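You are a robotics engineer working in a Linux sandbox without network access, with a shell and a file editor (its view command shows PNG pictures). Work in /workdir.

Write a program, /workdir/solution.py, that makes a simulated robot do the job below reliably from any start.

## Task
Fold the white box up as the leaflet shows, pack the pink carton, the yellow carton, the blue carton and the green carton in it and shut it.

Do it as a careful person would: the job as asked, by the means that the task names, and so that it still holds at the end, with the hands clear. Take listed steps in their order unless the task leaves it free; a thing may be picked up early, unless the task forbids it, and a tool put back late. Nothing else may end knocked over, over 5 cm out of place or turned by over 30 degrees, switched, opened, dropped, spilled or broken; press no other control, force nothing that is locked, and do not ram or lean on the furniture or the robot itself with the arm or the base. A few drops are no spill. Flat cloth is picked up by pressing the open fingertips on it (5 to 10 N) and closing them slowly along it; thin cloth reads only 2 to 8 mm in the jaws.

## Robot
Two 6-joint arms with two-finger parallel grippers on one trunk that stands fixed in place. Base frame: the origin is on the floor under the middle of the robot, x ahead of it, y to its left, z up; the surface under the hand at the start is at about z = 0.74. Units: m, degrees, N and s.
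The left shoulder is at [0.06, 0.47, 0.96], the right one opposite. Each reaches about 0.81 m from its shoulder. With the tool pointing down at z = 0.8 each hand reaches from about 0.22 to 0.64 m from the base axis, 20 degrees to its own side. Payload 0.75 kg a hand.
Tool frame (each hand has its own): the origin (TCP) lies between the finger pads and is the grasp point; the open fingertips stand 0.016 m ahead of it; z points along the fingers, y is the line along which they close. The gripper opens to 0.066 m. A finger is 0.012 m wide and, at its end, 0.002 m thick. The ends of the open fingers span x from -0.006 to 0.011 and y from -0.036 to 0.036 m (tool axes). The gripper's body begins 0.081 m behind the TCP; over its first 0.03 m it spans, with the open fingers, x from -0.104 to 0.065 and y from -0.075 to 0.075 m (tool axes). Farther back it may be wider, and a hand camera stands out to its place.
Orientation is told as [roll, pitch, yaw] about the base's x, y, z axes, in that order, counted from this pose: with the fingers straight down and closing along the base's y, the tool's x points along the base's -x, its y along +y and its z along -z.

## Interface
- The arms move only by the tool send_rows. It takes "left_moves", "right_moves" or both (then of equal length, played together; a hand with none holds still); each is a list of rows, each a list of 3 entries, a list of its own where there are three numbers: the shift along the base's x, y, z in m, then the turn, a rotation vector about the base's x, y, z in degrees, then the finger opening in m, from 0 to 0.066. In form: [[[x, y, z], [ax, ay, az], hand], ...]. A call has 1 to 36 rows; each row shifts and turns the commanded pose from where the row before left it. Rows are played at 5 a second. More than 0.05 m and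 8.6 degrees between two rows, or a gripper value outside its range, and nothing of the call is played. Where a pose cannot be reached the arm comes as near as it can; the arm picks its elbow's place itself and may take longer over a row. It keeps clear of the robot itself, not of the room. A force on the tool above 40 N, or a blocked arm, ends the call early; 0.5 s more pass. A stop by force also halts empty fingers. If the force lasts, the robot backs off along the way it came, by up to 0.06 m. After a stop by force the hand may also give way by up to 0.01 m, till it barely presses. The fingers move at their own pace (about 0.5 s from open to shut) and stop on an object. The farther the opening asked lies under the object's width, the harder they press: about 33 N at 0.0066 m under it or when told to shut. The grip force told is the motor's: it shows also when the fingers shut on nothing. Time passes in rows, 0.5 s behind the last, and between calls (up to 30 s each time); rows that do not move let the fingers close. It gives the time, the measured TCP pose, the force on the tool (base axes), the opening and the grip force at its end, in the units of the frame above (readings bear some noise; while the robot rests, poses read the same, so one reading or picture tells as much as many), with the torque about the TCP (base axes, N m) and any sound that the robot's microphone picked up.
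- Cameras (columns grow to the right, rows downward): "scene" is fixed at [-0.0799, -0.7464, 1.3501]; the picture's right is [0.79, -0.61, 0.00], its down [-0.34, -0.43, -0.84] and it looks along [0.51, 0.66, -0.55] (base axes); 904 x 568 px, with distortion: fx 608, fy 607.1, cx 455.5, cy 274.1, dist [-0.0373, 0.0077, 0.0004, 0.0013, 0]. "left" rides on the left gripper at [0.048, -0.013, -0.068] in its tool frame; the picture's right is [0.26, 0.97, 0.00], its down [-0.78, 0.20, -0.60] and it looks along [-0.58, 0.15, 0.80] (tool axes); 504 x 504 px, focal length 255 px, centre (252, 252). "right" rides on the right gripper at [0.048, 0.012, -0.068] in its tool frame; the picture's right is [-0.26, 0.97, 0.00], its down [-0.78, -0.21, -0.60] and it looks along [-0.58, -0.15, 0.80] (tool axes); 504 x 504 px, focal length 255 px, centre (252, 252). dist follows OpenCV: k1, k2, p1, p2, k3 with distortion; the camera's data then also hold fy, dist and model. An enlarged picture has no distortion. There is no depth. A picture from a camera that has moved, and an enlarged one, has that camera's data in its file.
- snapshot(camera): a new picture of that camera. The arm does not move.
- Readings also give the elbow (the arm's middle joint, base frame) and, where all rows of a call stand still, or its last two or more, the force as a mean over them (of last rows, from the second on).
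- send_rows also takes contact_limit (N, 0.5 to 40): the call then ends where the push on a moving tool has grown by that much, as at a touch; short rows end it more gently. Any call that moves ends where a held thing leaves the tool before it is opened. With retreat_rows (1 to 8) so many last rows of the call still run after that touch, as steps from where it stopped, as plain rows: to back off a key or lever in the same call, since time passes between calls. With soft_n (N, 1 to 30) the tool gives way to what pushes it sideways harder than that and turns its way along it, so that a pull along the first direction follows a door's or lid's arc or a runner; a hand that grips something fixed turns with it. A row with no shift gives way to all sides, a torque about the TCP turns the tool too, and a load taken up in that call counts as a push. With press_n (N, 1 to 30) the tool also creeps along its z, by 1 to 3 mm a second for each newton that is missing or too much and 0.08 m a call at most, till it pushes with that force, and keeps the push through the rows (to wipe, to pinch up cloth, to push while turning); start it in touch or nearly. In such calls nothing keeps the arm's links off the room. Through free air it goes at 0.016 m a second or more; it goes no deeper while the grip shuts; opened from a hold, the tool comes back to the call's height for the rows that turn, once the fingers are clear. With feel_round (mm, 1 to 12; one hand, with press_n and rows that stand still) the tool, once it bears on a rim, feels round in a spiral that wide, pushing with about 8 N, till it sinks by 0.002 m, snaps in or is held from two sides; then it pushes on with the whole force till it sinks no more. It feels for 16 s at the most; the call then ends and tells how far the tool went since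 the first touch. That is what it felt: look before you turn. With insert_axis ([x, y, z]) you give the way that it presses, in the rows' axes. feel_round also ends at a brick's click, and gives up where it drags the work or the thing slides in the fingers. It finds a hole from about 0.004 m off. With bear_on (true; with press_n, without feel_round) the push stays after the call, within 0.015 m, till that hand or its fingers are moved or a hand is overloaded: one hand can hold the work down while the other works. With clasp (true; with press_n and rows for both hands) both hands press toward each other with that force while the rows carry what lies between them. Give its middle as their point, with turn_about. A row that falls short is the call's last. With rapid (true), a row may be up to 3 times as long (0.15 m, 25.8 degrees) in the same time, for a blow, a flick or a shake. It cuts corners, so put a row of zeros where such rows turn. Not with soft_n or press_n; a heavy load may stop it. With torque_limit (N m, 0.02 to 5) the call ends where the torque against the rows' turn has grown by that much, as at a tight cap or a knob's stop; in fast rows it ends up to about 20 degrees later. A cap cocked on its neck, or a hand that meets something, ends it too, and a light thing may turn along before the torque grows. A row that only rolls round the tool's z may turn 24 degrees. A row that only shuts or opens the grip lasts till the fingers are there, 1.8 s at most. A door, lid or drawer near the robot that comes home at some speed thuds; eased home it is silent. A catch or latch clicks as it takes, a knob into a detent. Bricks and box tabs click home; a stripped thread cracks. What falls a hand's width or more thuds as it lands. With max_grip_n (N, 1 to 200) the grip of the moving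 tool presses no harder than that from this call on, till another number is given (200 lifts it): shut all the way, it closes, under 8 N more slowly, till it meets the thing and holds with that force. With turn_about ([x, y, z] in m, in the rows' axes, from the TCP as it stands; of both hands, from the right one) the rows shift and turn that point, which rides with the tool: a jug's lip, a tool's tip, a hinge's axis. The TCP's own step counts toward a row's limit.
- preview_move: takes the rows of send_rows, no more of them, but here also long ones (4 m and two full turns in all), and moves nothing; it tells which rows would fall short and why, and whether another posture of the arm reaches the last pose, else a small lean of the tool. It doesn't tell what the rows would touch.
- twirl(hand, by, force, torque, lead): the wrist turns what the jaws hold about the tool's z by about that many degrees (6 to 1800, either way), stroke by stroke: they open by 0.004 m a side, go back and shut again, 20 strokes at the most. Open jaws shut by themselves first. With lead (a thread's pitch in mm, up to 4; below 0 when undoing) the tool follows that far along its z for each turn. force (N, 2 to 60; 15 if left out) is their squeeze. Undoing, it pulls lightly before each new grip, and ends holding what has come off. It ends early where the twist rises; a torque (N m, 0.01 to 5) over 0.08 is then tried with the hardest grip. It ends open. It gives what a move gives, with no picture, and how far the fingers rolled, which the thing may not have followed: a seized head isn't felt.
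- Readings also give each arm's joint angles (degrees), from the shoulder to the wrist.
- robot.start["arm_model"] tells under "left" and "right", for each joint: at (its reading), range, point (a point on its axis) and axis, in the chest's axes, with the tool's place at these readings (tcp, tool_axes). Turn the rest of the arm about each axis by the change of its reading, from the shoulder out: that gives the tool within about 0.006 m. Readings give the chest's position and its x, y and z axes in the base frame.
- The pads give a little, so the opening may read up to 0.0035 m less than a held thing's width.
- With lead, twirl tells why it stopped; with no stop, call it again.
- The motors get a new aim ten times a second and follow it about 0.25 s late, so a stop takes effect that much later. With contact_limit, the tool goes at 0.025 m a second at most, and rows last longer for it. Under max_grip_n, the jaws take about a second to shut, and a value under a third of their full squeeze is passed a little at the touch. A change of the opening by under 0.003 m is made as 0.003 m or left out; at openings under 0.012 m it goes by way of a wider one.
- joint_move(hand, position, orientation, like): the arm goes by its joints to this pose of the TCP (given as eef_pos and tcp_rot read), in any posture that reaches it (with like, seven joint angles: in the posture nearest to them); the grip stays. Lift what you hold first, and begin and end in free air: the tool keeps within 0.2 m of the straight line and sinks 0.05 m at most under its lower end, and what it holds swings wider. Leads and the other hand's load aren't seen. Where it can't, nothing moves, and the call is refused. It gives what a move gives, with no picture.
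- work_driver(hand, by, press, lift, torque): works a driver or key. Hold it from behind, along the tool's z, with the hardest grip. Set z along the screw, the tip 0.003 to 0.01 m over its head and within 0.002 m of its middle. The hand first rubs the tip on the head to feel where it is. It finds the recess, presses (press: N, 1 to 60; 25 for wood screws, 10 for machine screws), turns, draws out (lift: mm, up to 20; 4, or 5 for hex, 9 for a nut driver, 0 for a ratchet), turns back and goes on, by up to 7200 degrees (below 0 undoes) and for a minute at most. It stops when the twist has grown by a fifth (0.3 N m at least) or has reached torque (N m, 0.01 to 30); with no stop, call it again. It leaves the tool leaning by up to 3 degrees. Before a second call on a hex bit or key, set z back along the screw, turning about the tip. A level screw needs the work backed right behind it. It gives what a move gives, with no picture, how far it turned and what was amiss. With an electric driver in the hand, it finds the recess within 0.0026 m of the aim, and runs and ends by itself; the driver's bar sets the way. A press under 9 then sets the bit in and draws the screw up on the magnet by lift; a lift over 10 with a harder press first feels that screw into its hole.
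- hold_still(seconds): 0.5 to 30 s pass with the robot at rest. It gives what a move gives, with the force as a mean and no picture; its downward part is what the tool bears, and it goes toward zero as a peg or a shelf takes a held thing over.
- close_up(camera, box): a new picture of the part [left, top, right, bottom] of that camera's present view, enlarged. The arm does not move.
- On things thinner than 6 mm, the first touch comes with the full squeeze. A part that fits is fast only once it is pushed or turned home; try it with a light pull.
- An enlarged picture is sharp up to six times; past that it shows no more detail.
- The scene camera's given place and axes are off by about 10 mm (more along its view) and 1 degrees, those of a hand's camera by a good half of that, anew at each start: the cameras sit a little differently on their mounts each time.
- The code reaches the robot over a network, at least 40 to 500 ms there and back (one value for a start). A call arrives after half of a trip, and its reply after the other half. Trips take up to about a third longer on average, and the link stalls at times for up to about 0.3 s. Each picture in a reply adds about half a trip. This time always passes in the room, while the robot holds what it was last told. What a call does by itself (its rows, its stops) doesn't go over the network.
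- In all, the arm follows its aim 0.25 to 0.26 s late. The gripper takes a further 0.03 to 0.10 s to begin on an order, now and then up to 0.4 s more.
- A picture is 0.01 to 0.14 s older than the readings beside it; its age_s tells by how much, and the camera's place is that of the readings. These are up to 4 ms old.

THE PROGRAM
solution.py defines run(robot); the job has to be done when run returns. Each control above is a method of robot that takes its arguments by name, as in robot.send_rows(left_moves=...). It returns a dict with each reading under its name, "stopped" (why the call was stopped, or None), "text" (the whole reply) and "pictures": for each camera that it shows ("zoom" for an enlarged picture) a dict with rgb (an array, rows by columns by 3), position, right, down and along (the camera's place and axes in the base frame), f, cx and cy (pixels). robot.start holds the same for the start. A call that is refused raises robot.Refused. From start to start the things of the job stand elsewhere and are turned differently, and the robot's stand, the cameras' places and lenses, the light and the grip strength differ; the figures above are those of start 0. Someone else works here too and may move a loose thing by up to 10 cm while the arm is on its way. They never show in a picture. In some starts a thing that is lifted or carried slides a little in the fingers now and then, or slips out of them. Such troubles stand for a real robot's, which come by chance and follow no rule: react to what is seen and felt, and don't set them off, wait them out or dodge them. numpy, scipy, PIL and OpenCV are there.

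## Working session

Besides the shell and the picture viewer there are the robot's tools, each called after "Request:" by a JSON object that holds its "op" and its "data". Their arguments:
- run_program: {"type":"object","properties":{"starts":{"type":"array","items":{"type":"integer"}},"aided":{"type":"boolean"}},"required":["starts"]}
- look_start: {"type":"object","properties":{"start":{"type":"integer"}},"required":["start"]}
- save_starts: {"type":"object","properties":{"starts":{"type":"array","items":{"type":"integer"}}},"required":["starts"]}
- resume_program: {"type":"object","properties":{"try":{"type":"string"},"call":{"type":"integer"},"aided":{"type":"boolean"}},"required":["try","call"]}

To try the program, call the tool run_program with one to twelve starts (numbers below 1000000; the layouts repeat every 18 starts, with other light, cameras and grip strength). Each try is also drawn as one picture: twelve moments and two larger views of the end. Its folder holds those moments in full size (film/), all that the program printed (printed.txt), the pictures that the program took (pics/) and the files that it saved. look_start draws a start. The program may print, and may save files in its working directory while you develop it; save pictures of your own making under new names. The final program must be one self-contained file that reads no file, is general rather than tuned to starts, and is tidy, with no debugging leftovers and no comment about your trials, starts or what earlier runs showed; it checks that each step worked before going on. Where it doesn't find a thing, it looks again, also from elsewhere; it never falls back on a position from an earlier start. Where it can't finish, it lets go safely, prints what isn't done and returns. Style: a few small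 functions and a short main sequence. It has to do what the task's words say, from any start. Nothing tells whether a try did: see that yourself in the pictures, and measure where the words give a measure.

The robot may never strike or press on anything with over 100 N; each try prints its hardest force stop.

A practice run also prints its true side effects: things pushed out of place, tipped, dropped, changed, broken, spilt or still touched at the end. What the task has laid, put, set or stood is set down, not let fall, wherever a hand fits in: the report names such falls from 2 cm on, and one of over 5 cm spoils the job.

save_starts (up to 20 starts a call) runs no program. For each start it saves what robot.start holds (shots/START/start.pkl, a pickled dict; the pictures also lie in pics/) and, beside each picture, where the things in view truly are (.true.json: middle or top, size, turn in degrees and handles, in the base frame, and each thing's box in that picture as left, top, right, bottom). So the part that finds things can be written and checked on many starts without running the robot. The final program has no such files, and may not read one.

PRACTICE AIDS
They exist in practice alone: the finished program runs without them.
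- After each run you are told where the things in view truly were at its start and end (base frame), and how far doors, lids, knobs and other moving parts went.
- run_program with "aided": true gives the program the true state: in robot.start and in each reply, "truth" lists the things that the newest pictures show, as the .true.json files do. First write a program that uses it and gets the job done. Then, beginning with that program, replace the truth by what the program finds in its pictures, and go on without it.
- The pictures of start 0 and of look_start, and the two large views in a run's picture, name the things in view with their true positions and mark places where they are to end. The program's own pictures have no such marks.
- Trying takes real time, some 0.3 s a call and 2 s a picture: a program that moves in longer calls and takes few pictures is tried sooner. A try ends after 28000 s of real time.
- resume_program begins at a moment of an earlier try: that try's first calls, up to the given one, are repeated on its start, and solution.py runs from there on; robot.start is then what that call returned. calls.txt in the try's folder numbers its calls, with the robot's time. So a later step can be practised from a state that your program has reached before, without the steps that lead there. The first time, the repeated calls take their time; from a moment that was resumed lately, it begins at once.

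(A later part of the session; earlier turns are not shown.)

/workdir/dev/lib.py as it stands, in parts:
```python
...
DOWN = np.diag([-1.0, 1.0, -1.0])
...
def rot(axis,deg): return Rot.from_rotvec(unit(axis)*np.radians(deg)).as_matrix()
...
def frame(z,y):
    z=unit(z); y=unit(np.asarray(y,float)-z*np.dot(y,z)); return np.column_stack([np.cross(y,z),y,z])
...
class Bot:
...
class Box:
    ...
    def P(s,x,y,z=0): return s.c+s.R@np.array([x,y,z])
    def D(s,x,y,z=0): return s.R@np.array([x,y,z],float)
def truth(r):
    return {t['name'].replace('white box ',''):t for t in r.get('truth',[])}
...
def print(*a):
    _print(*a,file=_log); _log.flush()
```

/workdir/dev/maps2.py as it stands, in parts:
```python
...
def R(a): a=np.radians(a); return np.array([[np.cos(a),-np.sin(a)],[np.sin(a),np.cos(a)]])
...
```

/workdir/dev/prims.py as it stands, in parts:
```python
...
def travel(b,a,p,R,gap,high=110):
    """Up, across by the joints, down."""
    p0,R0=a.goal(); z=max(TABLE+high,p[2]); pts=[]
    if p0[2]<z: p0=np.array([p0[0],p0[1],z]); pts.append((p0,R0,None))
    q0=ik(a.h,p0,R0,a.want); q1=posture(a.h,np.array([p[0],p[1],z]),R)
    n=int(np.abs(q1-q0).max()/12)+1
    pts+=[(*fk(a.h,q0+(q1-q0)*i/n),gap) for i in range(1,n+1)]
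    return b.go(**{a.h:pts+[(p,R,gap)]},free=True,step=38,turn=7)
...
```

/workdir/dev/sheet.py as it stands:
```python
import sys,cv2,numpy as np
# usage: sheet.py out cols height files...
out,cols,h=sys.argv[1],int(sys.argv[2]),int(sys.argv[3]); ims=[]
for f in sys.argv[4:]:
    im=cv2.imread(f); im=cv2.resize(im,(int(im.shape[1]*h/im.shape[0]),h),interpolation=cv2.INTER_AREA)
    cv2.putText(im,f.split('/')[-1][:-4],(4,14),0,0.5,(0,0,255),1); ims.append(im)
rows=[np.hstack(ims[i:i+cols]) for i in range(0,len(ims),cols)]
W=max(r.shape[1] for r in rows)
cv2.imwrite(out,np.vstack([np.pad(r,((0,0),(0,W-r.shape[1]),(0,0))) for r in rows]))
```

```bash
cd /workdir; cat dev/lib.py; cat dev/prims.py
```

```text
import numpy as np, json, pickle
from scipy.spatial.transform import Rotation as Rot
np.set_printoptions(precision=1, suppress=True, linewidth=160)
# All lengths in mm, angles in degrees.
DOWN = np.diag([-1.0, 1.0, -1.0])
X, Y, Z = np.eye(3)
TABLE = 740.0
def unit(v):
    v=np.asarray(v,float); return v/np.linalg.norm(v)
def rot(axis,deg): return Rot.from_rotvec(unit(axis)*np.radians(deg)).as_matrix()
def rotvec(R): return np.degrees(Rot.from_matrix(R).as_rotvec())
def sin(a): return np.sin(np.radians(a))
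def cos(a): return np.cos(np.radians(a))
def atan2(a,b): return np.degrees(np.arctan2(a,b))
def wrap(a): return (a+180)%360-180
def frame(z,y):
    z=unit(z); y=unit(np.asarray(y,float)-z*np.dot(y,z)); return np.column_stack([np.cross(y,z),y,z])
SHOULDER={'left':np.array([60,470,960.]),'right':np.array([60,-470,960.])}
UPPER,FORE,HAND,CRANK=305.9,300.,200.,11.31
TOOL=np.array([[0,0,1.],[0,1,0],[-1,0,0]])
def forearm(q): return rot(Z,q[0])@rot(Y,q[1]+q[2]-90)
def fk(h,q):
    F=forearm(q); R=F@rot(X,q[3])@rot(Y,q[4])@rot(X,q[5])@TOOL
    return SHOULDER[h]+rot(Z,q[0])@rot(Y,q[1]+CRANK)@Z*UPPER+F[:,0]*FORE+R[:,2]*HAND,R
def ik(h,p,R,near):
    w=p-HAND*R[:,2]-SHOULDER[h]; d=np.linalg.norm(w); el=atan2(w[2],np.hypot(w[0],w[1]))
    a1=np.degrees(np.arccos(np.clip((UPPER**2+d*d-FORE**2)/(2*UPPER*d),-1,1))); a2=np.degrees(np.arccos(np.clip((FORE**2+d*d-UPPER**2)/(2*FORE*d),-1,1)))
    q=np.array([atan2(w[1],w[0]),90-el-a1-CRANK,a1+a2+CRANK,0,0,0]); W=forearm(q).T@R@TOOL.T
    q[3:]=atan2(W[1,0],-W[2,0]),np.degrees(np.arccos(np.clip(W[0,0],-1,1))),atan2(W[0,1],W[0,2])
    alt=q.copy(); alt[3:]=q[3]+180,-q[4],q[5]+180
    return min((near+wrap(c-near) for c in (q,alt)),key=lambda c:np.abs(c-near).sum())
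def play(q):
    xe=UPPER*sin(q[1]+CRANK)/1e3; xw=FORE*sin(q[1]+q[2])/1e3
    xt=(rot(Y,q[1]+q[2]-90)@rot(X,q[3])@rot(Y,q[4]))[0,0]*0.08
    g2=9.8*(1.55*xw+0.95*xt); g1=g2+9.8*3.15*xe
    return np.array([0,0.11*g1,0.15*g2,0,0,0]),np.array([0.19,0.43+0.028*abs(g1),0.47,0.2,0.18,0.2])
class Arm:
    def __init__(s,h,r):
        s.h=h; s.frozen=False; s.bias=np.zeros(6); s.read(r); s.gap=min(66,round(s.opening))
        s.side=np.zeros(6); s.want=s.q.copy(); s.aim=fk(h,s.q-play(s.q)[0])
    def read(s,r):
        h=s.h; s.p=np.array(r[h+'_eef_pos'])*1e3; s.R=Rot.from_euler('xyz',r[h+'_tcp_rot'],degrees=True).as_matrix()@DOWN
        m=-1 if h=='left' else 1
        s.q=ik(h,s.p,s.R,np.delete(r[h+'_joint angles'],2)*[m,1,1,m,1,m])
        s.force=np.array(r.get(h+'_mean force',r[h+'_force'])); s.opening=r[h+'_finger_gap']*1e3; s.grip=r[h+'_finger_force']
    def goal(s): return fk(s.h,s.want)
    def dense(s,pts,step,turn):
        (p,R),g=s.goal(),s.gap; out=[]
        for p1,R1,g1 in pts:
            R1=R if R1 is None else R1; g1=g if g1 is None else g1; p1=p if p1 is None else np.asarray(p1,float)
            w=rotvec(R1@R.T); n=int(max(1,np.ceil(np.linalg.norm(p1-p)/step-1e-6),np.ceil(np.linalg.norm(w)/turn-1e-6)))
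            out+=[(p+(p1-p)*i/n,Rot.from_rotvec(np.radians(w)*i/n).as_matrix()@R,g1) for i in range(1,n+1)]
            p,R,g=p1,R1,g1
        return out
    def row(s,p,R,g):
        q=ik(s.h,p,R,s.want); sag,band=play(q)
        s.side=s.side if s.frozen else np.clip(s.side+(q-s.want)/0.05,-1,1); s.want=q; s.gap=g
        p,R=fk(s.h,q-sag+s.side*band-s.bias); row=[((p-s.aim[0])/1e3).tolist(),rotvec(R@s.aim[1].T).tolist(),g/1e3]
        s.aim=p,R
        return row
class Bot:
    def __init__(s,robot):
        s.robot=robot; s.r=robot.start
        if 'left_eef_pos' not in s.r: s.r=robot.hold_still(seconds=0.5)
        s.arms={h:Arm(h,s.r) for h in ('left','right')}; s.L,s.Rt=s.arms['left'],s.arms['right']
        if 'SAVED' in globals():
            for h in s.arms: s.arms[h].__dict__.update(SAVED[h])
    def go(s,left=None,right=None,step=28,turn=5.5,free=False,**kw):
        M={h:s.arms[h].dense(p,step,turn) for h,p in (('left',left),('right',right)) if p}
        n=max(len(m) for m in M.values())
        for m in M.values(): m+=[m[-1]]*(n-len(m))
        for i in range(0,n,36):
            s.r=s.robot.send_rows(**{h+'_moves':[s.arms[h].row(*w) for w in m[i:i+36]] for h,m in M.items()},**kw)
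            for a in s.arms.values(): a.read(s.r)
            if s.r['stopped'] or 'out of reach' in s.r['text']:
                print('STOPPED',s.r['stopped'],[v for k,v in s.r.items() if 'out of reach' in k])
                for h in M:
                    a=s.arms[h]; a.aim=(a.p,a.R); a.want=a.q.copy(); a.side[:]=0
                s.save(); return False
        if free:
            for h in M:
                a=s.arms[h]; a.bias+=0.7*(a.q-a.want)
        s.save()
        return True
    def save(s):
        with open('states.pkl','ab') as f: pickle.dump((s.r['clock'],{h:a.__dict__ for h,a in s.arms.items()}),f)
    def show(s,h,tag=''):
        a=s.arms[h]; p,R=a.goal()
        print(tag,h[0],'t',s.r['clock'],'p',a.p,'err',a.p-p,'rerr',rotvec(a.R@R.T),'F',a.force,'gap',round(a.opening,1),a.grip,[v for k,v in s.r.items() if 'sound' in k or 'heard' in k] or '')
def tips(a):
    g=a.opening/2
    return a.p+a.R@np.array([0,g,16]),a.p+a.R@np.array([0,-g,16])
def project(c,P):
    d=np.asarray(P)/1e3-c['position']; z=d@c['along']
    return np.stack([c['cx']+c['f']*(d@c['right'])/z,c['cy']+c.get('fy',c['f'])*(d@c['down'])/z],-1)
def zoom_at(robot,cam,P,half):
    u,v=project(cam,P); h=cam['f']*half/((np.asarray(P)-cam['position']*1e3)@cam['along'])
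    return robot.close_up(camera='scene',box=[int(max(0,u-h*1.58)),int(max(0,v-h)),int(min(904,u+h*1.58)),int(min(568,v+h))])
def tool_at(tip,R,y=0.0): return np.asarray(tip)-R@np.array([0,y,16])
class Box:
    def __init__(s,c,yaw): s.c=np.array([c[0]*1e3,c[1]*1e3,TABLE]); s.R=rot(Z,yaw)
    def P(s,x,y,z=0): return s.c+s.R@np.array([x,y,z])
    def D(s,x,y,z=0): return s.R@np.array([x,y,z],float)
def truth(r):
    return {t['name'].replace('white box ',''):t for t in r.get('truth',[])}
def angles(r,tag='',all=False):
    T=truth(r); b=T.get('white box')
    print(tag,'   box',b and (b['centre'],b['yaw'],b['tilt']),' '.join(''.join(w[0] for w in k.split())+'=%.1f'%t['now'] for k,t in sorted(T.items()) if 'now' in t and (all or abs(t['now'])>0.25)))
_log=open('log.txt','w')
_print=print
def print(*a):
    _print(*a,file=_log); _log.flush()
def posture(h,p,R):
    q=ik(h,p,R,np.array([0,0,90,0,80,0.])); q[3:]=wrap(q[3:]); return q
def travel(b,a,p,R,gap,high=110):
    """Up, across by the joints, down."""
    p0,R0=a.goal(); z=max(TABLE+high,p[2]); pts=[]
    if p0[2]<z: p0=np.array([p0[0],p0[1],z]); pts.append((p0,R0,None))
    q0=ik(a.h,p0,R0,a.want); q1=posture(a.h,np.array([p[0],p[1],z]),R)
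    n=int(np.abs(q1-q0).max()/12)+1
    pts+=[(*fk(a.h,q0+(q1-q0)*i/n),gap) for i in range(1,n+1)]
    return b.go(**{a.h:pts+[(p,R,gap)]},free=True,step=38,turn=7)
def sink(a,force):
    """How far the command has to lie under a surface for the hand to press on it with this force."""
    q=a.want; xw=FORE*sin(q[1]+q[2])/1e3; d=xw+UPPER*sin(q[1]+CRANK)/1e3
    return force*1e3*(d*d/530+xw*xw/455)
class Crease:
    def __init__(s,b,a,name,C,u,L,sg=None):
        s.b,s.a,s.name,s.C,s.u,s.L=b,a,name,C*[1,1,0]+TABLE*Z,u,L; s.ax=np.cross(Z,u)
        s.sg=sg or min((1,-1),key=lambda k:abs(posture(a.h,C,frame(-Z,k*u))[5]))
        s.level=0; s.floor=0
    def R(s,r): return rot(s.ax,r+s.level)@frame(-Z,s.sg*s.u)
    def at(s,x,z,r,y,cmd):
        """Pose with the point of the finger ends that lies y outward of their middle at (x, z)."""
        R=s.R(r); return tool_at(s.C+s.u*x+Z*(z+s.floor),R,s.sg*y),R,cmd
    def go(s,pts,tag=None,**kw):
        ok=s.b.go(**{s.a.h:pts},**kw)
        if tag: s.rep(tag)
        return ok
    def tips(s):
        o,i=tips(s.a)[::s.sg]
        return np.array([(o-s.C)@s.u,o[2]-TABLE]),np.array([(i-s.C)@s.u,i[2]-TABLE])
    def rep(s,tag):
        o,i=s.tips(); a=s.a; T=truth(s.b.r); t=T.get('white box')
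        print('%-7s t%.0f'%(tag,s.b.r['clock']),'out',o,'in',i,'roll %.1f'%(rotvec(a.R@s.R(0).T)@s.ax),'F',np.array([a.force@s.u,a.force@s.ax,a.force[2]]).round(),'gap %.1f'%a.opening,a.grip,'ang',[T.get(n,{}).get('now') for n in s.name.split(',')],t and '%.0f z%.0f'%((np.array(t['centre'])*1e3-s.C)@s.u,t['centre'][2]*1e3-TABLE))
def peel(c):
    a=c.a; so=c.L+6; si=so-66
    travel(c.b,a,*c.at(so,14,7,33,66)); c.b.robot.snapshot(camera=a.h)
    c.go([c.at(so,-sink(a,6),7,33,66)],'outer',step=6); ho=c.tips()[0][1]
    c.floor=ho-0.4; rb=2.0
    for attempt in range(4):
        z=3-sink(a,20)
        c.go([c.at(si,7,rb,-33,66),c.at(si,z,rb,-33,66)],'press',step=5); a.frozen=True
        over=c.tips()[0][1]-ho
        for k in range(3):
            if over<0.25 and k==0 and attempt==0: rb-=2.5
            elif over<0.25: break
            else: rb+=np.degrees(over/66)+0.3
            c.go([c.at(si,z,rb,-33,66)],'level'); over=c.tips()[0][1]-ho
        c.go([c.at(si,z,rb,-31,60),c.at(si,z,rb,-28,52)],'close',max_grip_n=12)
        g=a.opening
        c.go([c.at(si-2,z,r,-g/2-2,max(g-d,0)) for r,d in ((0,5),(-3,5),(-9,5),(-16,6),(-23,7),(-30,8),(-35,9),(-35,9),(-35,9),(-35,9),(-35,9),(-35,9),(-35,9))],'roll',turn=8,step=45)
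        held=a.grip>4; g=a.opening; a.frozen=False
        c.go([c.at(si-2,z/2,-25,-g/2-2,g),c.at(si-2,3,-12,-g/2-3,g+4),c.at(si,6,0,-33,66)],'set',turn=7)
        if held: return True
    return False
def flip(c,start=19):
    a=c.a; L=c.L; h=L*sin(start)-3.5; pts=[]
    for th in (start,25,32,40,48,56,64,72,80,90):
        z=max(5,L*sin(min(th,48))-h); x=(z-1.5)*cos(th)/sin(th)-1.5/sin(th); g=max(3,L*cos(th)+1.5-x)
        pts.append(c.at(x+g/2,z,0,0,max(0,g-7)))
    c.go(pts+[pts[-1]]*2,'flip',max_grip_n=200)
def overfold(c,top,hold=3):
    r=c.L-17
    def on(th,roll,g): return c.at(r*cos(th)+1.5*sin(th),1.5+r*sin(th)-1.5*cos(th),roll,max(g,3)/2,g)
    c.go([on(90,0,0)[:2]+(9,),on(90,0,0),on(90,0,0)],'regrip')
    c.go([on(th,90-th,0) for th in (97,104,111,118,125)]+[on(125+(top-125)*k,-35+25*k,45*k) for k in (.2,.4,.6,.8,1)],'over',turn=7.5)
    c.b.r=c.b.robot.hold_still(seconds=hold); c.rep('held')
    c.go([on(th,-10,45) for th in np.arange(top-8,85,-8)]+[c.at(14,r,0,22,45)],'back')
    c.go([c.at(14,75,0,22,45)],'SET')
def locate(b,a,B=None):
    T=truth(b.robot.snapshot(camera=a.h))
    if 'white box' not in T: T=truth(b.robot.snapshot(camera='scene'))
    angles({'truth':list(T.values())})
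    t=T.get('white box'); return Box(t['centre'],t['yaw']) if t else B
```

View /workdir/start0/pics/000_scene.png

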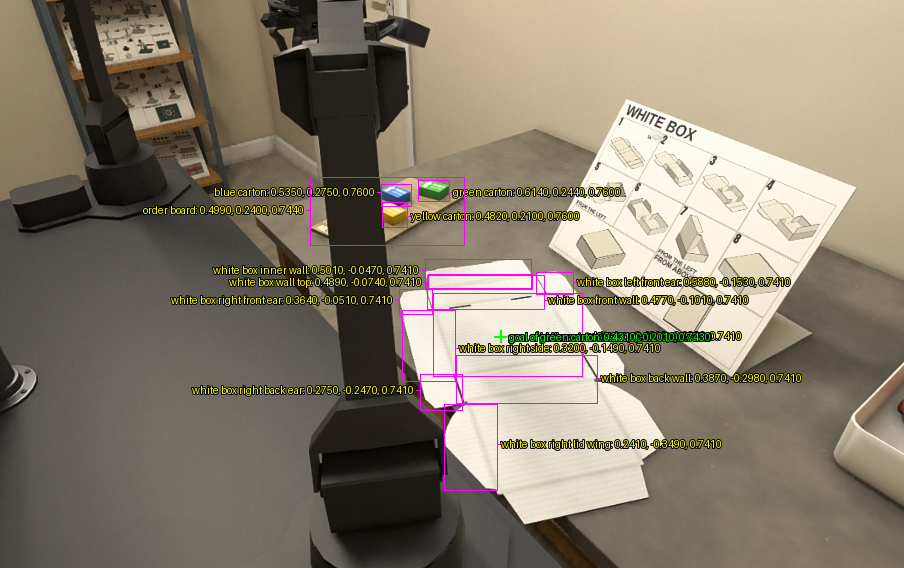

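```bash
cd /workdir; ls pics runs; cat dev/e15.py; cat dev/build.py; cat runs/022*/log.txt | head -60
```

```text
pics:
o.png
s.png
sheet0.png
sheet1.png
sheet2.png

runs:
002_start0
003_start4
004_start12
005_start13
006_start13
007_start13
008_start13
009_start13
010_start13
011_start13
012_start13
013_start10
014_start10
015_start10
016_start10
017_start10
018_start10
019_start10
020_start2
021_start15
022_start15
def run(robot):
    b=Bot(robot); a=b.Rt
    t=truth(robot.start)['white box']; B=Box(t['centre'],t['yaw'])
    for name,k in (('left side',-1),('right side',1)):
        c=Crease(b,a,name,B.P(96.5*k,20),B.D(k,0),53)
        if not peel(c): return
        flip(c); overfold(c,146)
        B=locate(b,a,B)
"""build.py exp.py [run clock] : solution.py = lib + exp (+ saved arm state of that run at that clock)"""
import sys,pickle,glob,base64
src=open('/workdir/dev/lib.py').read()
if len(sys.argv)>2:
    d=glob.glob('/workdir/runs/%03d_*'%int(sys.argv[2]))[0]; t=float(sys.argv[3]); f=open(d+'/states.pkl','rb'); S=[]
    try:
        while True: S.append(pickle.load(f))
    except EOFError: pass
    c,st=min(S,key=lambda x:abs(x[0]-t))
    src+='SAVED=pickle.loads(%r)\n'%pickle.dumps(st)
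    calls=[l.split() for l in open(d+'/calls.txt')]
    print(d.split('/')[-1],'clock',c,'call',min(calls,key=lambda l:abs(float(l[1])-c)))
open('/workdir/solution.py','w').write(src+open('/workdir/dev/prims.py').read()+open(sys.argv[1]).read())
outer   t7 out [60.4  0.5] in [-4.7  7.7] roll 6.3 F [-5. -3.  8.] gap 65.5 0.1 ang [0.0] -97 z1
press   t9 out [64.9  2.6] in [-1.   3.6] roll 0.8 F [-9. -6. 22.] gap 65.9 0.1 ang [0.0] -91 z1
level   t10 out [65.8  1.1] in [0.  3.7] roll 2.3 F [-10.  -6.  23.] gap 65.9 0.4 ang [0.0] -91 z1
level   t11 out [66.   0.2] in [0.5 3.6] roll 3.0 F [-11.  -6.  21.] gap 65.5 0.0 ang [0.0] -90 z1
close   t12 out [60.7  1.1] in [2.3 3.7] roll 2.6 F [-3. -2. 16.] gap 58.5 10.3 ang [0.2] -89 z1
roll    t15 out [47.  34.7] in [7.4 4.3] roll -37.5 F [-3. -2. 16.] gap 49.9 0.0 ang [0.1] -87 z1
set     t17 out [61.7  8. ] in [-4.2  7. ] roll -0.9 F [-3. -1.  1.] gap 65.9 0.1 ang [0.1] -97 z2
press   t19 out [61.2  0.4] in [-2.3  4.7] roll 3.9 F [-14.  -6.  21.] gap 63.6 0.1 ang [0.1] -97 z2
close   t20 out [57.7  0.6] in [4.8 3.6] roll 3.2 F [-2. -2. 19.] gap 53.0 2.4 ang [0.0] -95 z2
roll    t23 out [43.1 29.5] in [9.4 4.3] roll -36.8 F [-2. -1. 13.] gap 42.1 0.1 ang [0.0] -91 z1
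set     t25 out [61.1  7.5] in [-4.8  6.7] roll -0.7 F [-3. -2.  0.] gap 65.9 0.0 ang [0.0] -108 z2
press   t27 out [61.   0.1] in [-1.6  4.4] roll 3.9 F [-18.  -8.  23.] gap 62.8 0.1 ang [0.0] -108 z2
close   t28 out [58.4  0.8] in [5.5 3.6] roll 3.0 F [ 0. -1. 17.] gap 53.0 2.0 ang [-0.0] -106 z1
roll    t31 out [42.6 29.9] in [9.1 4.4] roll -37.3 F [-3. -2. 15.] gap 42.1 0.3 ang [-0.0] -103 z1
set     t33 out [59.3  7. ] in [-6.2  5.8] roll -1.0 F [-3. -2.  0.] gap 65.5 0.1 ang [0.0] -117 z2
press   t34 out [61.2  0.1] in [-1.5  4.6] roll 4.1 F [-17.  -9.  22.] gap 62.8 0.1 ang [0.0] -117 z2
close   t35 out [58.9  0.7] in [6.  3.5] roll 3.0 F [ 1. -0. 17.] gap 53.0 1.7 ang [-0.0] -115 z1
roll    t38 out [42.3 29.5] in [8.7 4.2] roll -37.0 F [-4. -2. 15.] gap 42.1 0.1 ang [-0.0] -113 z1
set     t40 out [59.7  6.4] in [-6.2  5.6] roll -0.7 F [-3. -2.  0.] gap 65.9 0.0 ang [-0.0] -125 z2
```

```bash
cd /workdir; cat dev/maps2.py | head -40; cat > dev/e16.py <<'E'
def run(robot):
    b=Bot(robot)
    t=truth(robot.start)['white box']; B=Box(t['centre'],t['yaw']); print(t)
    data=[]
    def shot(a):
        r=robot.snapshot(camera=a.h); data.append(dict(h=a.h,pic=r['pictures'][a.h],q=a.q.copy(),p=a.p.copy(),R=a.R.copy(),gap=a.opening,truth=r.get('truth'),raw=b.r[a.h+'_joint angles']))
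        pickle.dump(data,open('data.pkl','wb'))
    a=b.Rt
    def view(a,x,y,z,ydir,roll=0,pitch=0):
        u=B.D(*ydir); R=rot(np.cross(Z,u),roll)@rot(u,pitch)@frame(-Z,u)
        travel(b,a,B.P(x,y,z),R,66,high=70); shot(a)
    view(a,0,60,230,(-1,0))
    view(a,-120,0,40,(-1,0)); view(a,-120,0,40,(-1,0),25); view(a,-120,0,40,(-1,0),-30)
    view(a,-120,0,40,(1,0)); view(a,-120,-100,60,(0,-1)); view(a,90,0,40,(-1,0)); view(a,90,0,40,(1,0))
    view(a,0,300,40,(0,-1)); view(a,0,300,50,(0,-1),30); view(a,0,300,40,(0,1)); view(a,-110,220,40,(-1,0)); view(a,0,60,50,(-1,0),0,35); view(a,0,60,50,(-1,0),0,-20)
    travel(b,a,np.array([300,-500,950.]),DOWN,66)
    a=b.L
    view(a,0,-190,200,(0,-1),20); view(a,0,-190,50,(0,-1),30); view(a,0,-170,50,(0,-1),45); view(a,0,-190,60,(1,0),0,-30); view(a,0,-190,60,(-1,0),0,30); view(a,0,-190,50,(0,1),-30)
E
python3 dev/build.py dev/e16.py
```

```text
import json,glob,numpy as np,cv2
HALF=[(0,-193.5),(35,-193.5),(35,-196.5),(71,-196.5),(71,-193.5),(90,-193.5),(93,-141.5),(96.5,-135),(96.5,-80),(98.5,-80),(98.5,-137),(138,-137),(148,-117),(149.5,-78),(149.5,78),(148,117),(138,137),(92,139),(137,190),(137,264),(92,281),(85.5,287.5),(74,331.5),(0,331.5)]
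O=np.array(HALF+[(-x,y) for x,y in HALF[::-1]],float)
def R(a): a=np.radians(a); return np.array([[np.cos(a),-np.sin(a)],[np.sin(a),np.cos(a)]])
tiles=[];sc=0.3
px=lambda P:np.int32(np.stack([(450-np.array(P)[...,1])*sc,(850-np.array(P)[...,0])*sc],-1))
for s in range(18):
    T={}
    for f in glob.glob(f'shots/{s}/pics/*.true.json'):
        for t in json.load(open(f))['things']: T[t['name']]=t
    im=np.full((255,370,3),90,np.uint8)
    def rect(t,col):
        w,h=np.array(t['size'][:2])*500; P=np.array([(-w,-h),(w,-h),(w,h),(-w,h)])@R(t['yaw']).T+np.array(t['centre'][:2])*1e3
        cv2.polylines(im,[px(P)],True,col,1); return P
    b=T['white box']; P=O@R(b['yaw']).T+np.array(b['centre'][:2])*1e3; cv2.fillPoly(im,[px(P)],(220,220,220))
    cv2.polylines(im,[px(np.array([(-96,-81),(96,-81),(96,81),(-96,81)])@R(b['yaw']).T+np.array(b['centre'][:2])*1e3)],True,(0,0,0),1)
    for n,t in T.items():
        if 'carton' in n and 'goal' not in n: rect(t,(255,0,255))
        elif n=='order board': rect(t,(0,200,255))
        elif n=='box leaflet': rect(t,(0,255,0))
        elif 'white box' not in n and 'goal' not in n and 'size' in t: rect(t,(255,128,0)); print(s,n,t['centre'],t['size'])
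    cv2.line(im,tuple(px((175,450)).tolist()),tuple(px((175,-790)).tolist()),(0,0,255),1)
    for y in (470,-470): cv2.circle(im,tuple(px((60,y)).tolist()),int(590*sc),(255,255,0),1)
    cv2.putText(im,str(s),(4,18),0,0.7,(0,255,0),2); tiles.append(im)
tiles+=[tiles[0]*0]*2
cv2.imwrite('pics/s.png',np.vstack([np.hstack(tiles[i:i+4]) for i in range(0,20,4)]))
```

Request:
{"op": "run_program", "data": {"starts": [2,3], "aided": true}}

```text
start 2: the program ran to its end; ended at 103 s after 44 calls; force stops 0; side effects: none; picture: runs/023_start2/film.png
truly, at the start (base frame, m): white box middle [0.368, -0.145, 0.741], turned -179.0 degrees; pink carton middle [0.506, 0.165, 0.76], turned 95.0 degrees; white box inside top [0.369, -0.147, 0.743], turned -179.0 degrees; yellow carton middle [0.438, 0.214, 0.76], turned 85.0 degrees; blue carton middle [0.37, 0.164, 0.76], turned 88.0 degrees; green carton middle [0.302, 0.213, 0.76], turned 98.0 degrees; order board middle [0.414, 0.189, 0.744], turned 91.0 degrees; white box front wall middle [0.367, -0.037, 0.741], turned to -0.0 degrees (shut 90.0, open 0.0); white box right side middle [0.245, -0.147, 0.741], turned to 0.0 degrees (shut 90.0, open 0.0); white box wall top middle [0.367, -0.007, 0.741], turned to -0.0 degrees (shut 90.0, open 0.0); white box right front ear middle [0.244, -0.039, 0.741], turned to -0.0 degrees (shut 90.0, open 0.0); white box back wall middle [0.37, -0.253, 0.741], turned to -0.0 degrees (shut 90.0, open 0.0); white box inner wall middle [0.366, 0.022, 0.741], turned to -0.0 degrees (shut 90.0, open 0.0); white box right back ear middle [0.247, -0.254, 0.741], turned to 0.0 degrees (shut 90.0, open 0.0); white box left side middle [0.492, -0.144, 0.741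], turned to 0.0 degrees (shut 90.0, open 0.0); white box left front ear middle [0.49, -0.036, 0.741], turned to -0.0 degrees (shut 90.0, open 0.0)
truly, at the end (base frame, m): white box middle [0.368, -0.145, 0.741], turned -179.0 degrees; pink carton middle [0.506, 0.165, 0.76], turned 95.0 degrees; white box inside top [0.369, -0.147, 0.743], turned -179.0 degrees; yellow carton middle [0.438, 0.214, 0.76], turned 85.0 degrees; blue carton middle [0.37, 0.164, 0.76], turned 88.0 degrees; green carton middle [0.302, 0.213, 0.76], turned 98.0 degrees; white box wall top middle [0.367, -0.007, 0.741], turned to -0.0 degrees (shut 90.0, open 0.0); white box front wall middle [0.367, -0.037, 0.741], turned to -0.0 degrees (shut 90.0, open 0.0); white box inner wall middle [0.366, 0.022, 0.741], turned to -0.0 degrees (shut 90.0, open 0.0); white box left front ear middle [0.49, -0.036, 0.741], turned to -0.0 degrees (shut 90.0, open 0.0); white box right front ear middle [0.244, -0.039, 0.741], turned to -0.0 degrees (shut 90.0, open 0.0); white box left side middle [0.492, -0.144, 0.741], turned to 0.0 degrees (shut 90.0, open 0.0); order board middle [0.414, 0.189, 0.744], turned 91.0 degrees; white box right side middle [0.245, -0.147, 0.741], turned to 0.0 degrees (shut 90.0, open 0.0); white box lid flap middle [0.372, -0.455, 0.741], turned to 0.0 degrees (shut 90.0, open 0.0); white box back wall middle [0.37, -0.253, 0.741], turned to -0.0 degrees (shut 90.0, open 0.0)
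truly, parts that move: white box front wall turns from 90 (shut) to 0 (open) degrees: -0 at the start, -0 to -0 on the way, -0 at the end; white box right side turns from 90 (shut) to 0 (open) degrees: 0 at the start, 0 to 0 on the way, 0 at the end; white box wall top turns from 90 (shut) to 0 (open) degrees: -0 at the start, -0 to -0 on the way, -0 at the end; white box right front ear turns from 90 (shut) to 0 (open) degrees: -0 at the start, -0 to -0 on the way, -0 at the end; white box back wall turns from 90 (shut) to 0 (open) degrees: -0 at the start, -0 to -0 on the way, -0 at the end; white box inner wall turns from 90 (shut) to 0 (open) degrees: -0 at the start, -0 to -0 on the way, -0 at the end; white box right back ear turns from 90 (shut) to 0 (open) degrees: 0 at the start, 0 to 0 on the way, 0 at the end; white box left side turns from 90 (shut) to 0 (open) degrees: 0 at the start, 0 to 0 on the way, 0 at the end

start 3: the program crashed; ended at 8 s after 5 calls; force stops 0; side effects: none; picture: runs/023_start3/film.png
truly, at the start (base frame, m): white box middle [0.408, -0.158, 0.741], turned 172.0 degrees; pink carton middle [0.509, 0.15, 0.76], turned 49.0 degrees; white box inside top [0.407, -0.159, 0.743], turned 172.0 degrees; yellow carton middle [0.497, 0.233, 0.76], turned 39.0 degrees; blue carton middle [0.413, 0.247, 0.76], turned 42.0 degrees; green carton middle [0.401, 0.33, 0.76], turned 52.0 degrees; white box right front ear middle [0.301, -0.034, 0.741], turned to -0.0 degrees (shut 90.0, open 0.0); order board middle [0.462, 0.233, 0.744], turned 45.0 degrees; white box right side middle [0.286, -0.141, 0.741], turned to 0.0 degrees (shut 90.0, open 0.0); white box front wall middle [0.423, -0.051, 0.741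], turned to -0.0 degrees (shut 90.0, open 0.0); white box wall top middle [0.427, -0.021, 0.741], turned to -0.0 degrees (shut 90.0, open 0.0); white box inner wall middle [0.431, 0.008, 0.741], turned to -0.0 degrees (shut 90.0, open 0.0); white box right back ear middle [0.271, -0.247, 0.741], turned to 0.0 degrees (shut 90.0, open 0.0); white box back wall middle [0.392, -0.265, 0.741], turned to -0.0 degrees (shut 90.0, open 0.0); white box left front ear middle [0.545, -0.069, 0.741], turned to -0.0 degrees (shut 90.0, open 0.0); white box left side middle [0.53, -0.175, 0.741], turned to 0.0 degrees (shut 90.0, open 0.0)
truly, at the end (base frame, m): white box middle [0.408, -0.158, 0.741], turned 172.0 degrees; pink carton middle [0.509, 0.15, 0.76], turned 49.0 degrees; white box inside top [0.407, -0.159, 0.743], turned 172.0 degrees; yellow carton middle [0.497, 0.233, 0.76], turned 39.0 degrees; blue carton middle [0.413, 0.247, 0.76], turned 42.0 degrees; green carton middle [0.401, 0.33, 0.76], turned 52.0 degrees; white box left side middle [0.53, -0.175, 0.741], turned to 0.0 degrees (shut 90.0, open 0.0); white box left back ear middle [0.514, -0.282, 0.741], turned to 0.0 degrees (shut 90.0, open 0.0); white box left front ear middle [0.545, -0.069, 0.741], turned to -0.0 degrees (shut 90.0, open 0.0); white box back wall middle [0.392, -0.265, 0.741], turned to -0.0 degrees (shut 90.0, open 0.0); white box front wall middle [0.423, -0.051, 0.741], turned to -0.0 degrees (shut 90.0, open 0.0); box leaflet middle [0.71, -0.169, 0.873], turned -95.0 degrees; white box wall top middle [0.427, -0.021, 0.741], turned to -0.0 degrees (shut 90.0, open 0.0); white box inner wall middle [0.431, 0.008, 0.741], turned to -0.0 degrees (shut 90.0, open 0.0); white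 box left lid wing middle [0.489, -0.386, 0.741], turned to 0.0 degrees (shut 90.0, open 0.0); white box lid middle [0.378, -0.367, 0.741], turned to 0.0 degrees (shut 90.0, open 0.0)
truly, parts that move: white box right front ear turns from 90 (shut) to 0 (open) degrees: -0 at the start, -0 to -0 on the way, -0 at the end; white box right side turns from 90 (shut) to 0 (open) degrees: 0 at the start, 0 to 0 on the way, 0 at the end; white box front wall turns from 90 (shut) to 0 (open) degrees: -0 at the start, -0 to -0 on the way, -0 at the end; white box wall top turns from 90 (shut) to 0 (open) degrees: -0 at the start, -0 to -0 on the way, -0 at the end; white box inner wall turns from 90 (shut) to 0 (open) degrees: -0 at the start, -0 to -0 on the way, -0 at the end; white box right back ear turns from 90 (shut) to 0 (open) degrees: 0 at the start, 0 to 0 on the way, 0 at the end; white box back wall turns from 90 (shut) to 0 (open) degrees: -0 at the start, -0 to -0 on the way, -0 at the end; white box left front ear turns from 90 (shut) to 0 (open) degrees: -0 at the start, -0 to -0 on the way, -0 at the end
Traceback (most recent call last):
  File "solution.py", line 198, in run
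    view(a,-120,0,40,(-1,0)); view(a,-120,0,40,(-1,0),25); view(a,-120,0,40,(-1,0),-30)
                              ~~~~^^^^^^^^^^^^^^^^^^^^^^^
  File "solution.py", line 196, in view
    travel(b,a,B.P(x,y,z),R,66,high=70); shot(a)
    ~~~~~~^^^^^^^^^^^^^^^^^^^^^^^^^^^^^
  File "solution.py", line 122, in travel
    return b.go(**{a.h:pts+[(p,R,gap)]},free=True,step=38,turn=7)
           ~~~~^^^^^^^^^^^^^^^^^^^^^^^^^^^^^^^^^^^^^^^^^^^^^^^^^^
  File "solution.py", line 73, in go
    s.r=s.robot.send_rows(**{h+'_moves':[s.arms[h].row(*w) for w in m[i:i+36]] for h,m in M.items()},**kw)
        ~~~~~~~~~~~~~~~~~^^^^^^^^^^^^^^^^^^^^^^^^^^^^^^^^^^^^^^^^^^^^^^^^^^^^^^^^^^^^^^^^^^^^^^^^^^^^^^^^^
Refused: row 1 steps farther than a row can; nothing moved
```

```bash
cd /workdir; ls runs/023_start2 runs/023_start2/pics | head -70 | tr '\n' ' '; cat runs/023_start2/log.txt; python3 dev/sheet.py pics/s.png 5 300 $(ls runs/023_start2/pics/*.png | tail -20)
```

```text
runs/023_start2: calls.txt data.pkl film film.png log.txt pics printed.txt solution.py states.pkl  runs/023_start2/pics: 000_left.json 000_left.png 000_right.json 000_right.png 000_scene.json 000_scene.png 002_right.json 002_right.png 005_right.json 005_right.png 007_right.json 007_right.png 010_right.json 010_right.png 014_right.json 014_right.png 017_right.json 017_right.png 019_right.json 019_right.png 022_right.json 022_right.png 024_right.json 024_right.png 027_right.json 027_right.png 031_right.json 031_right.png 035_right.json 035_right.png 038_right.json 038_right.png 040_right.json 040_right.png 044_left.json 044_left.png 046_left.json 046_left.png 049_left.json 049_left.png 052_left.json 052_left.png 055_left.json 055_left.png 058_left.json 058_left.png {'name': 'white box', 'centre': [0.368, -0.145, 0.741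], 'size': [0.193, 0.163, 0.003], 'yaw': -179.0, 'tilt': 0, 'foot_top_z': [0.74, 0.743]}
STOPPED None ['row 7 (row 7: joint 2 at its end (1 is at the shoulder); short by 0.01 m and 0.0 degrees)']
STOPPED None ['row 17 (row 17: joint 2 at its end (1 is at the shoulder); short by 0.004 m and 3.0 degrees)']
```

View /workdir/pics/s.png

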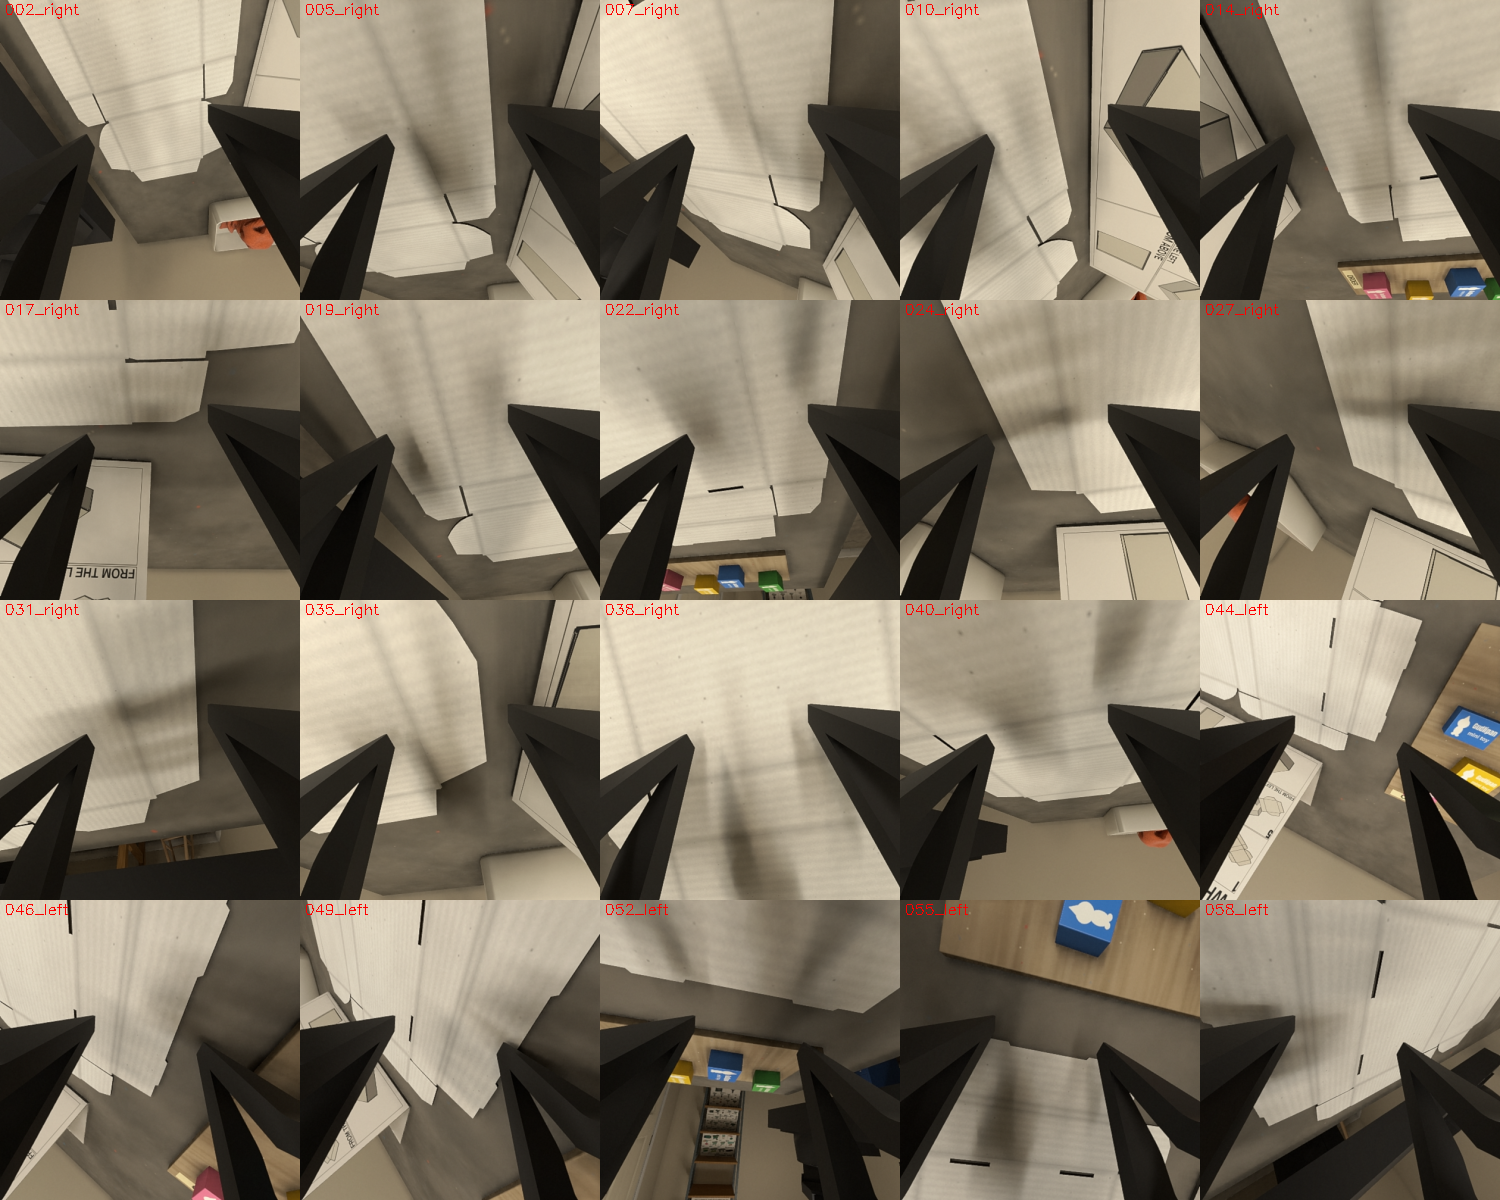

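```bash
cd /workdir; python3 - <<'E'
import cv2,numpy as np
d='runs/023_start2/pics/'
ims=[cv2.resize(cv2.imread(d+n+'.png')[y:y+170,x:x+300],None,fx=2.6,fy=2.6,interpolation=cv2.INTER_CUBIC) for n,x,y in (('055_left',110,160),('017_right',110,130),('052_left',110,100),('024_right',110,160))]
cv2.imwrite('pics/s.png',np.vstack([np.hstack(ims[:2]),np.hstack(ims[2:])]))
E
```

```text
(no output)
```

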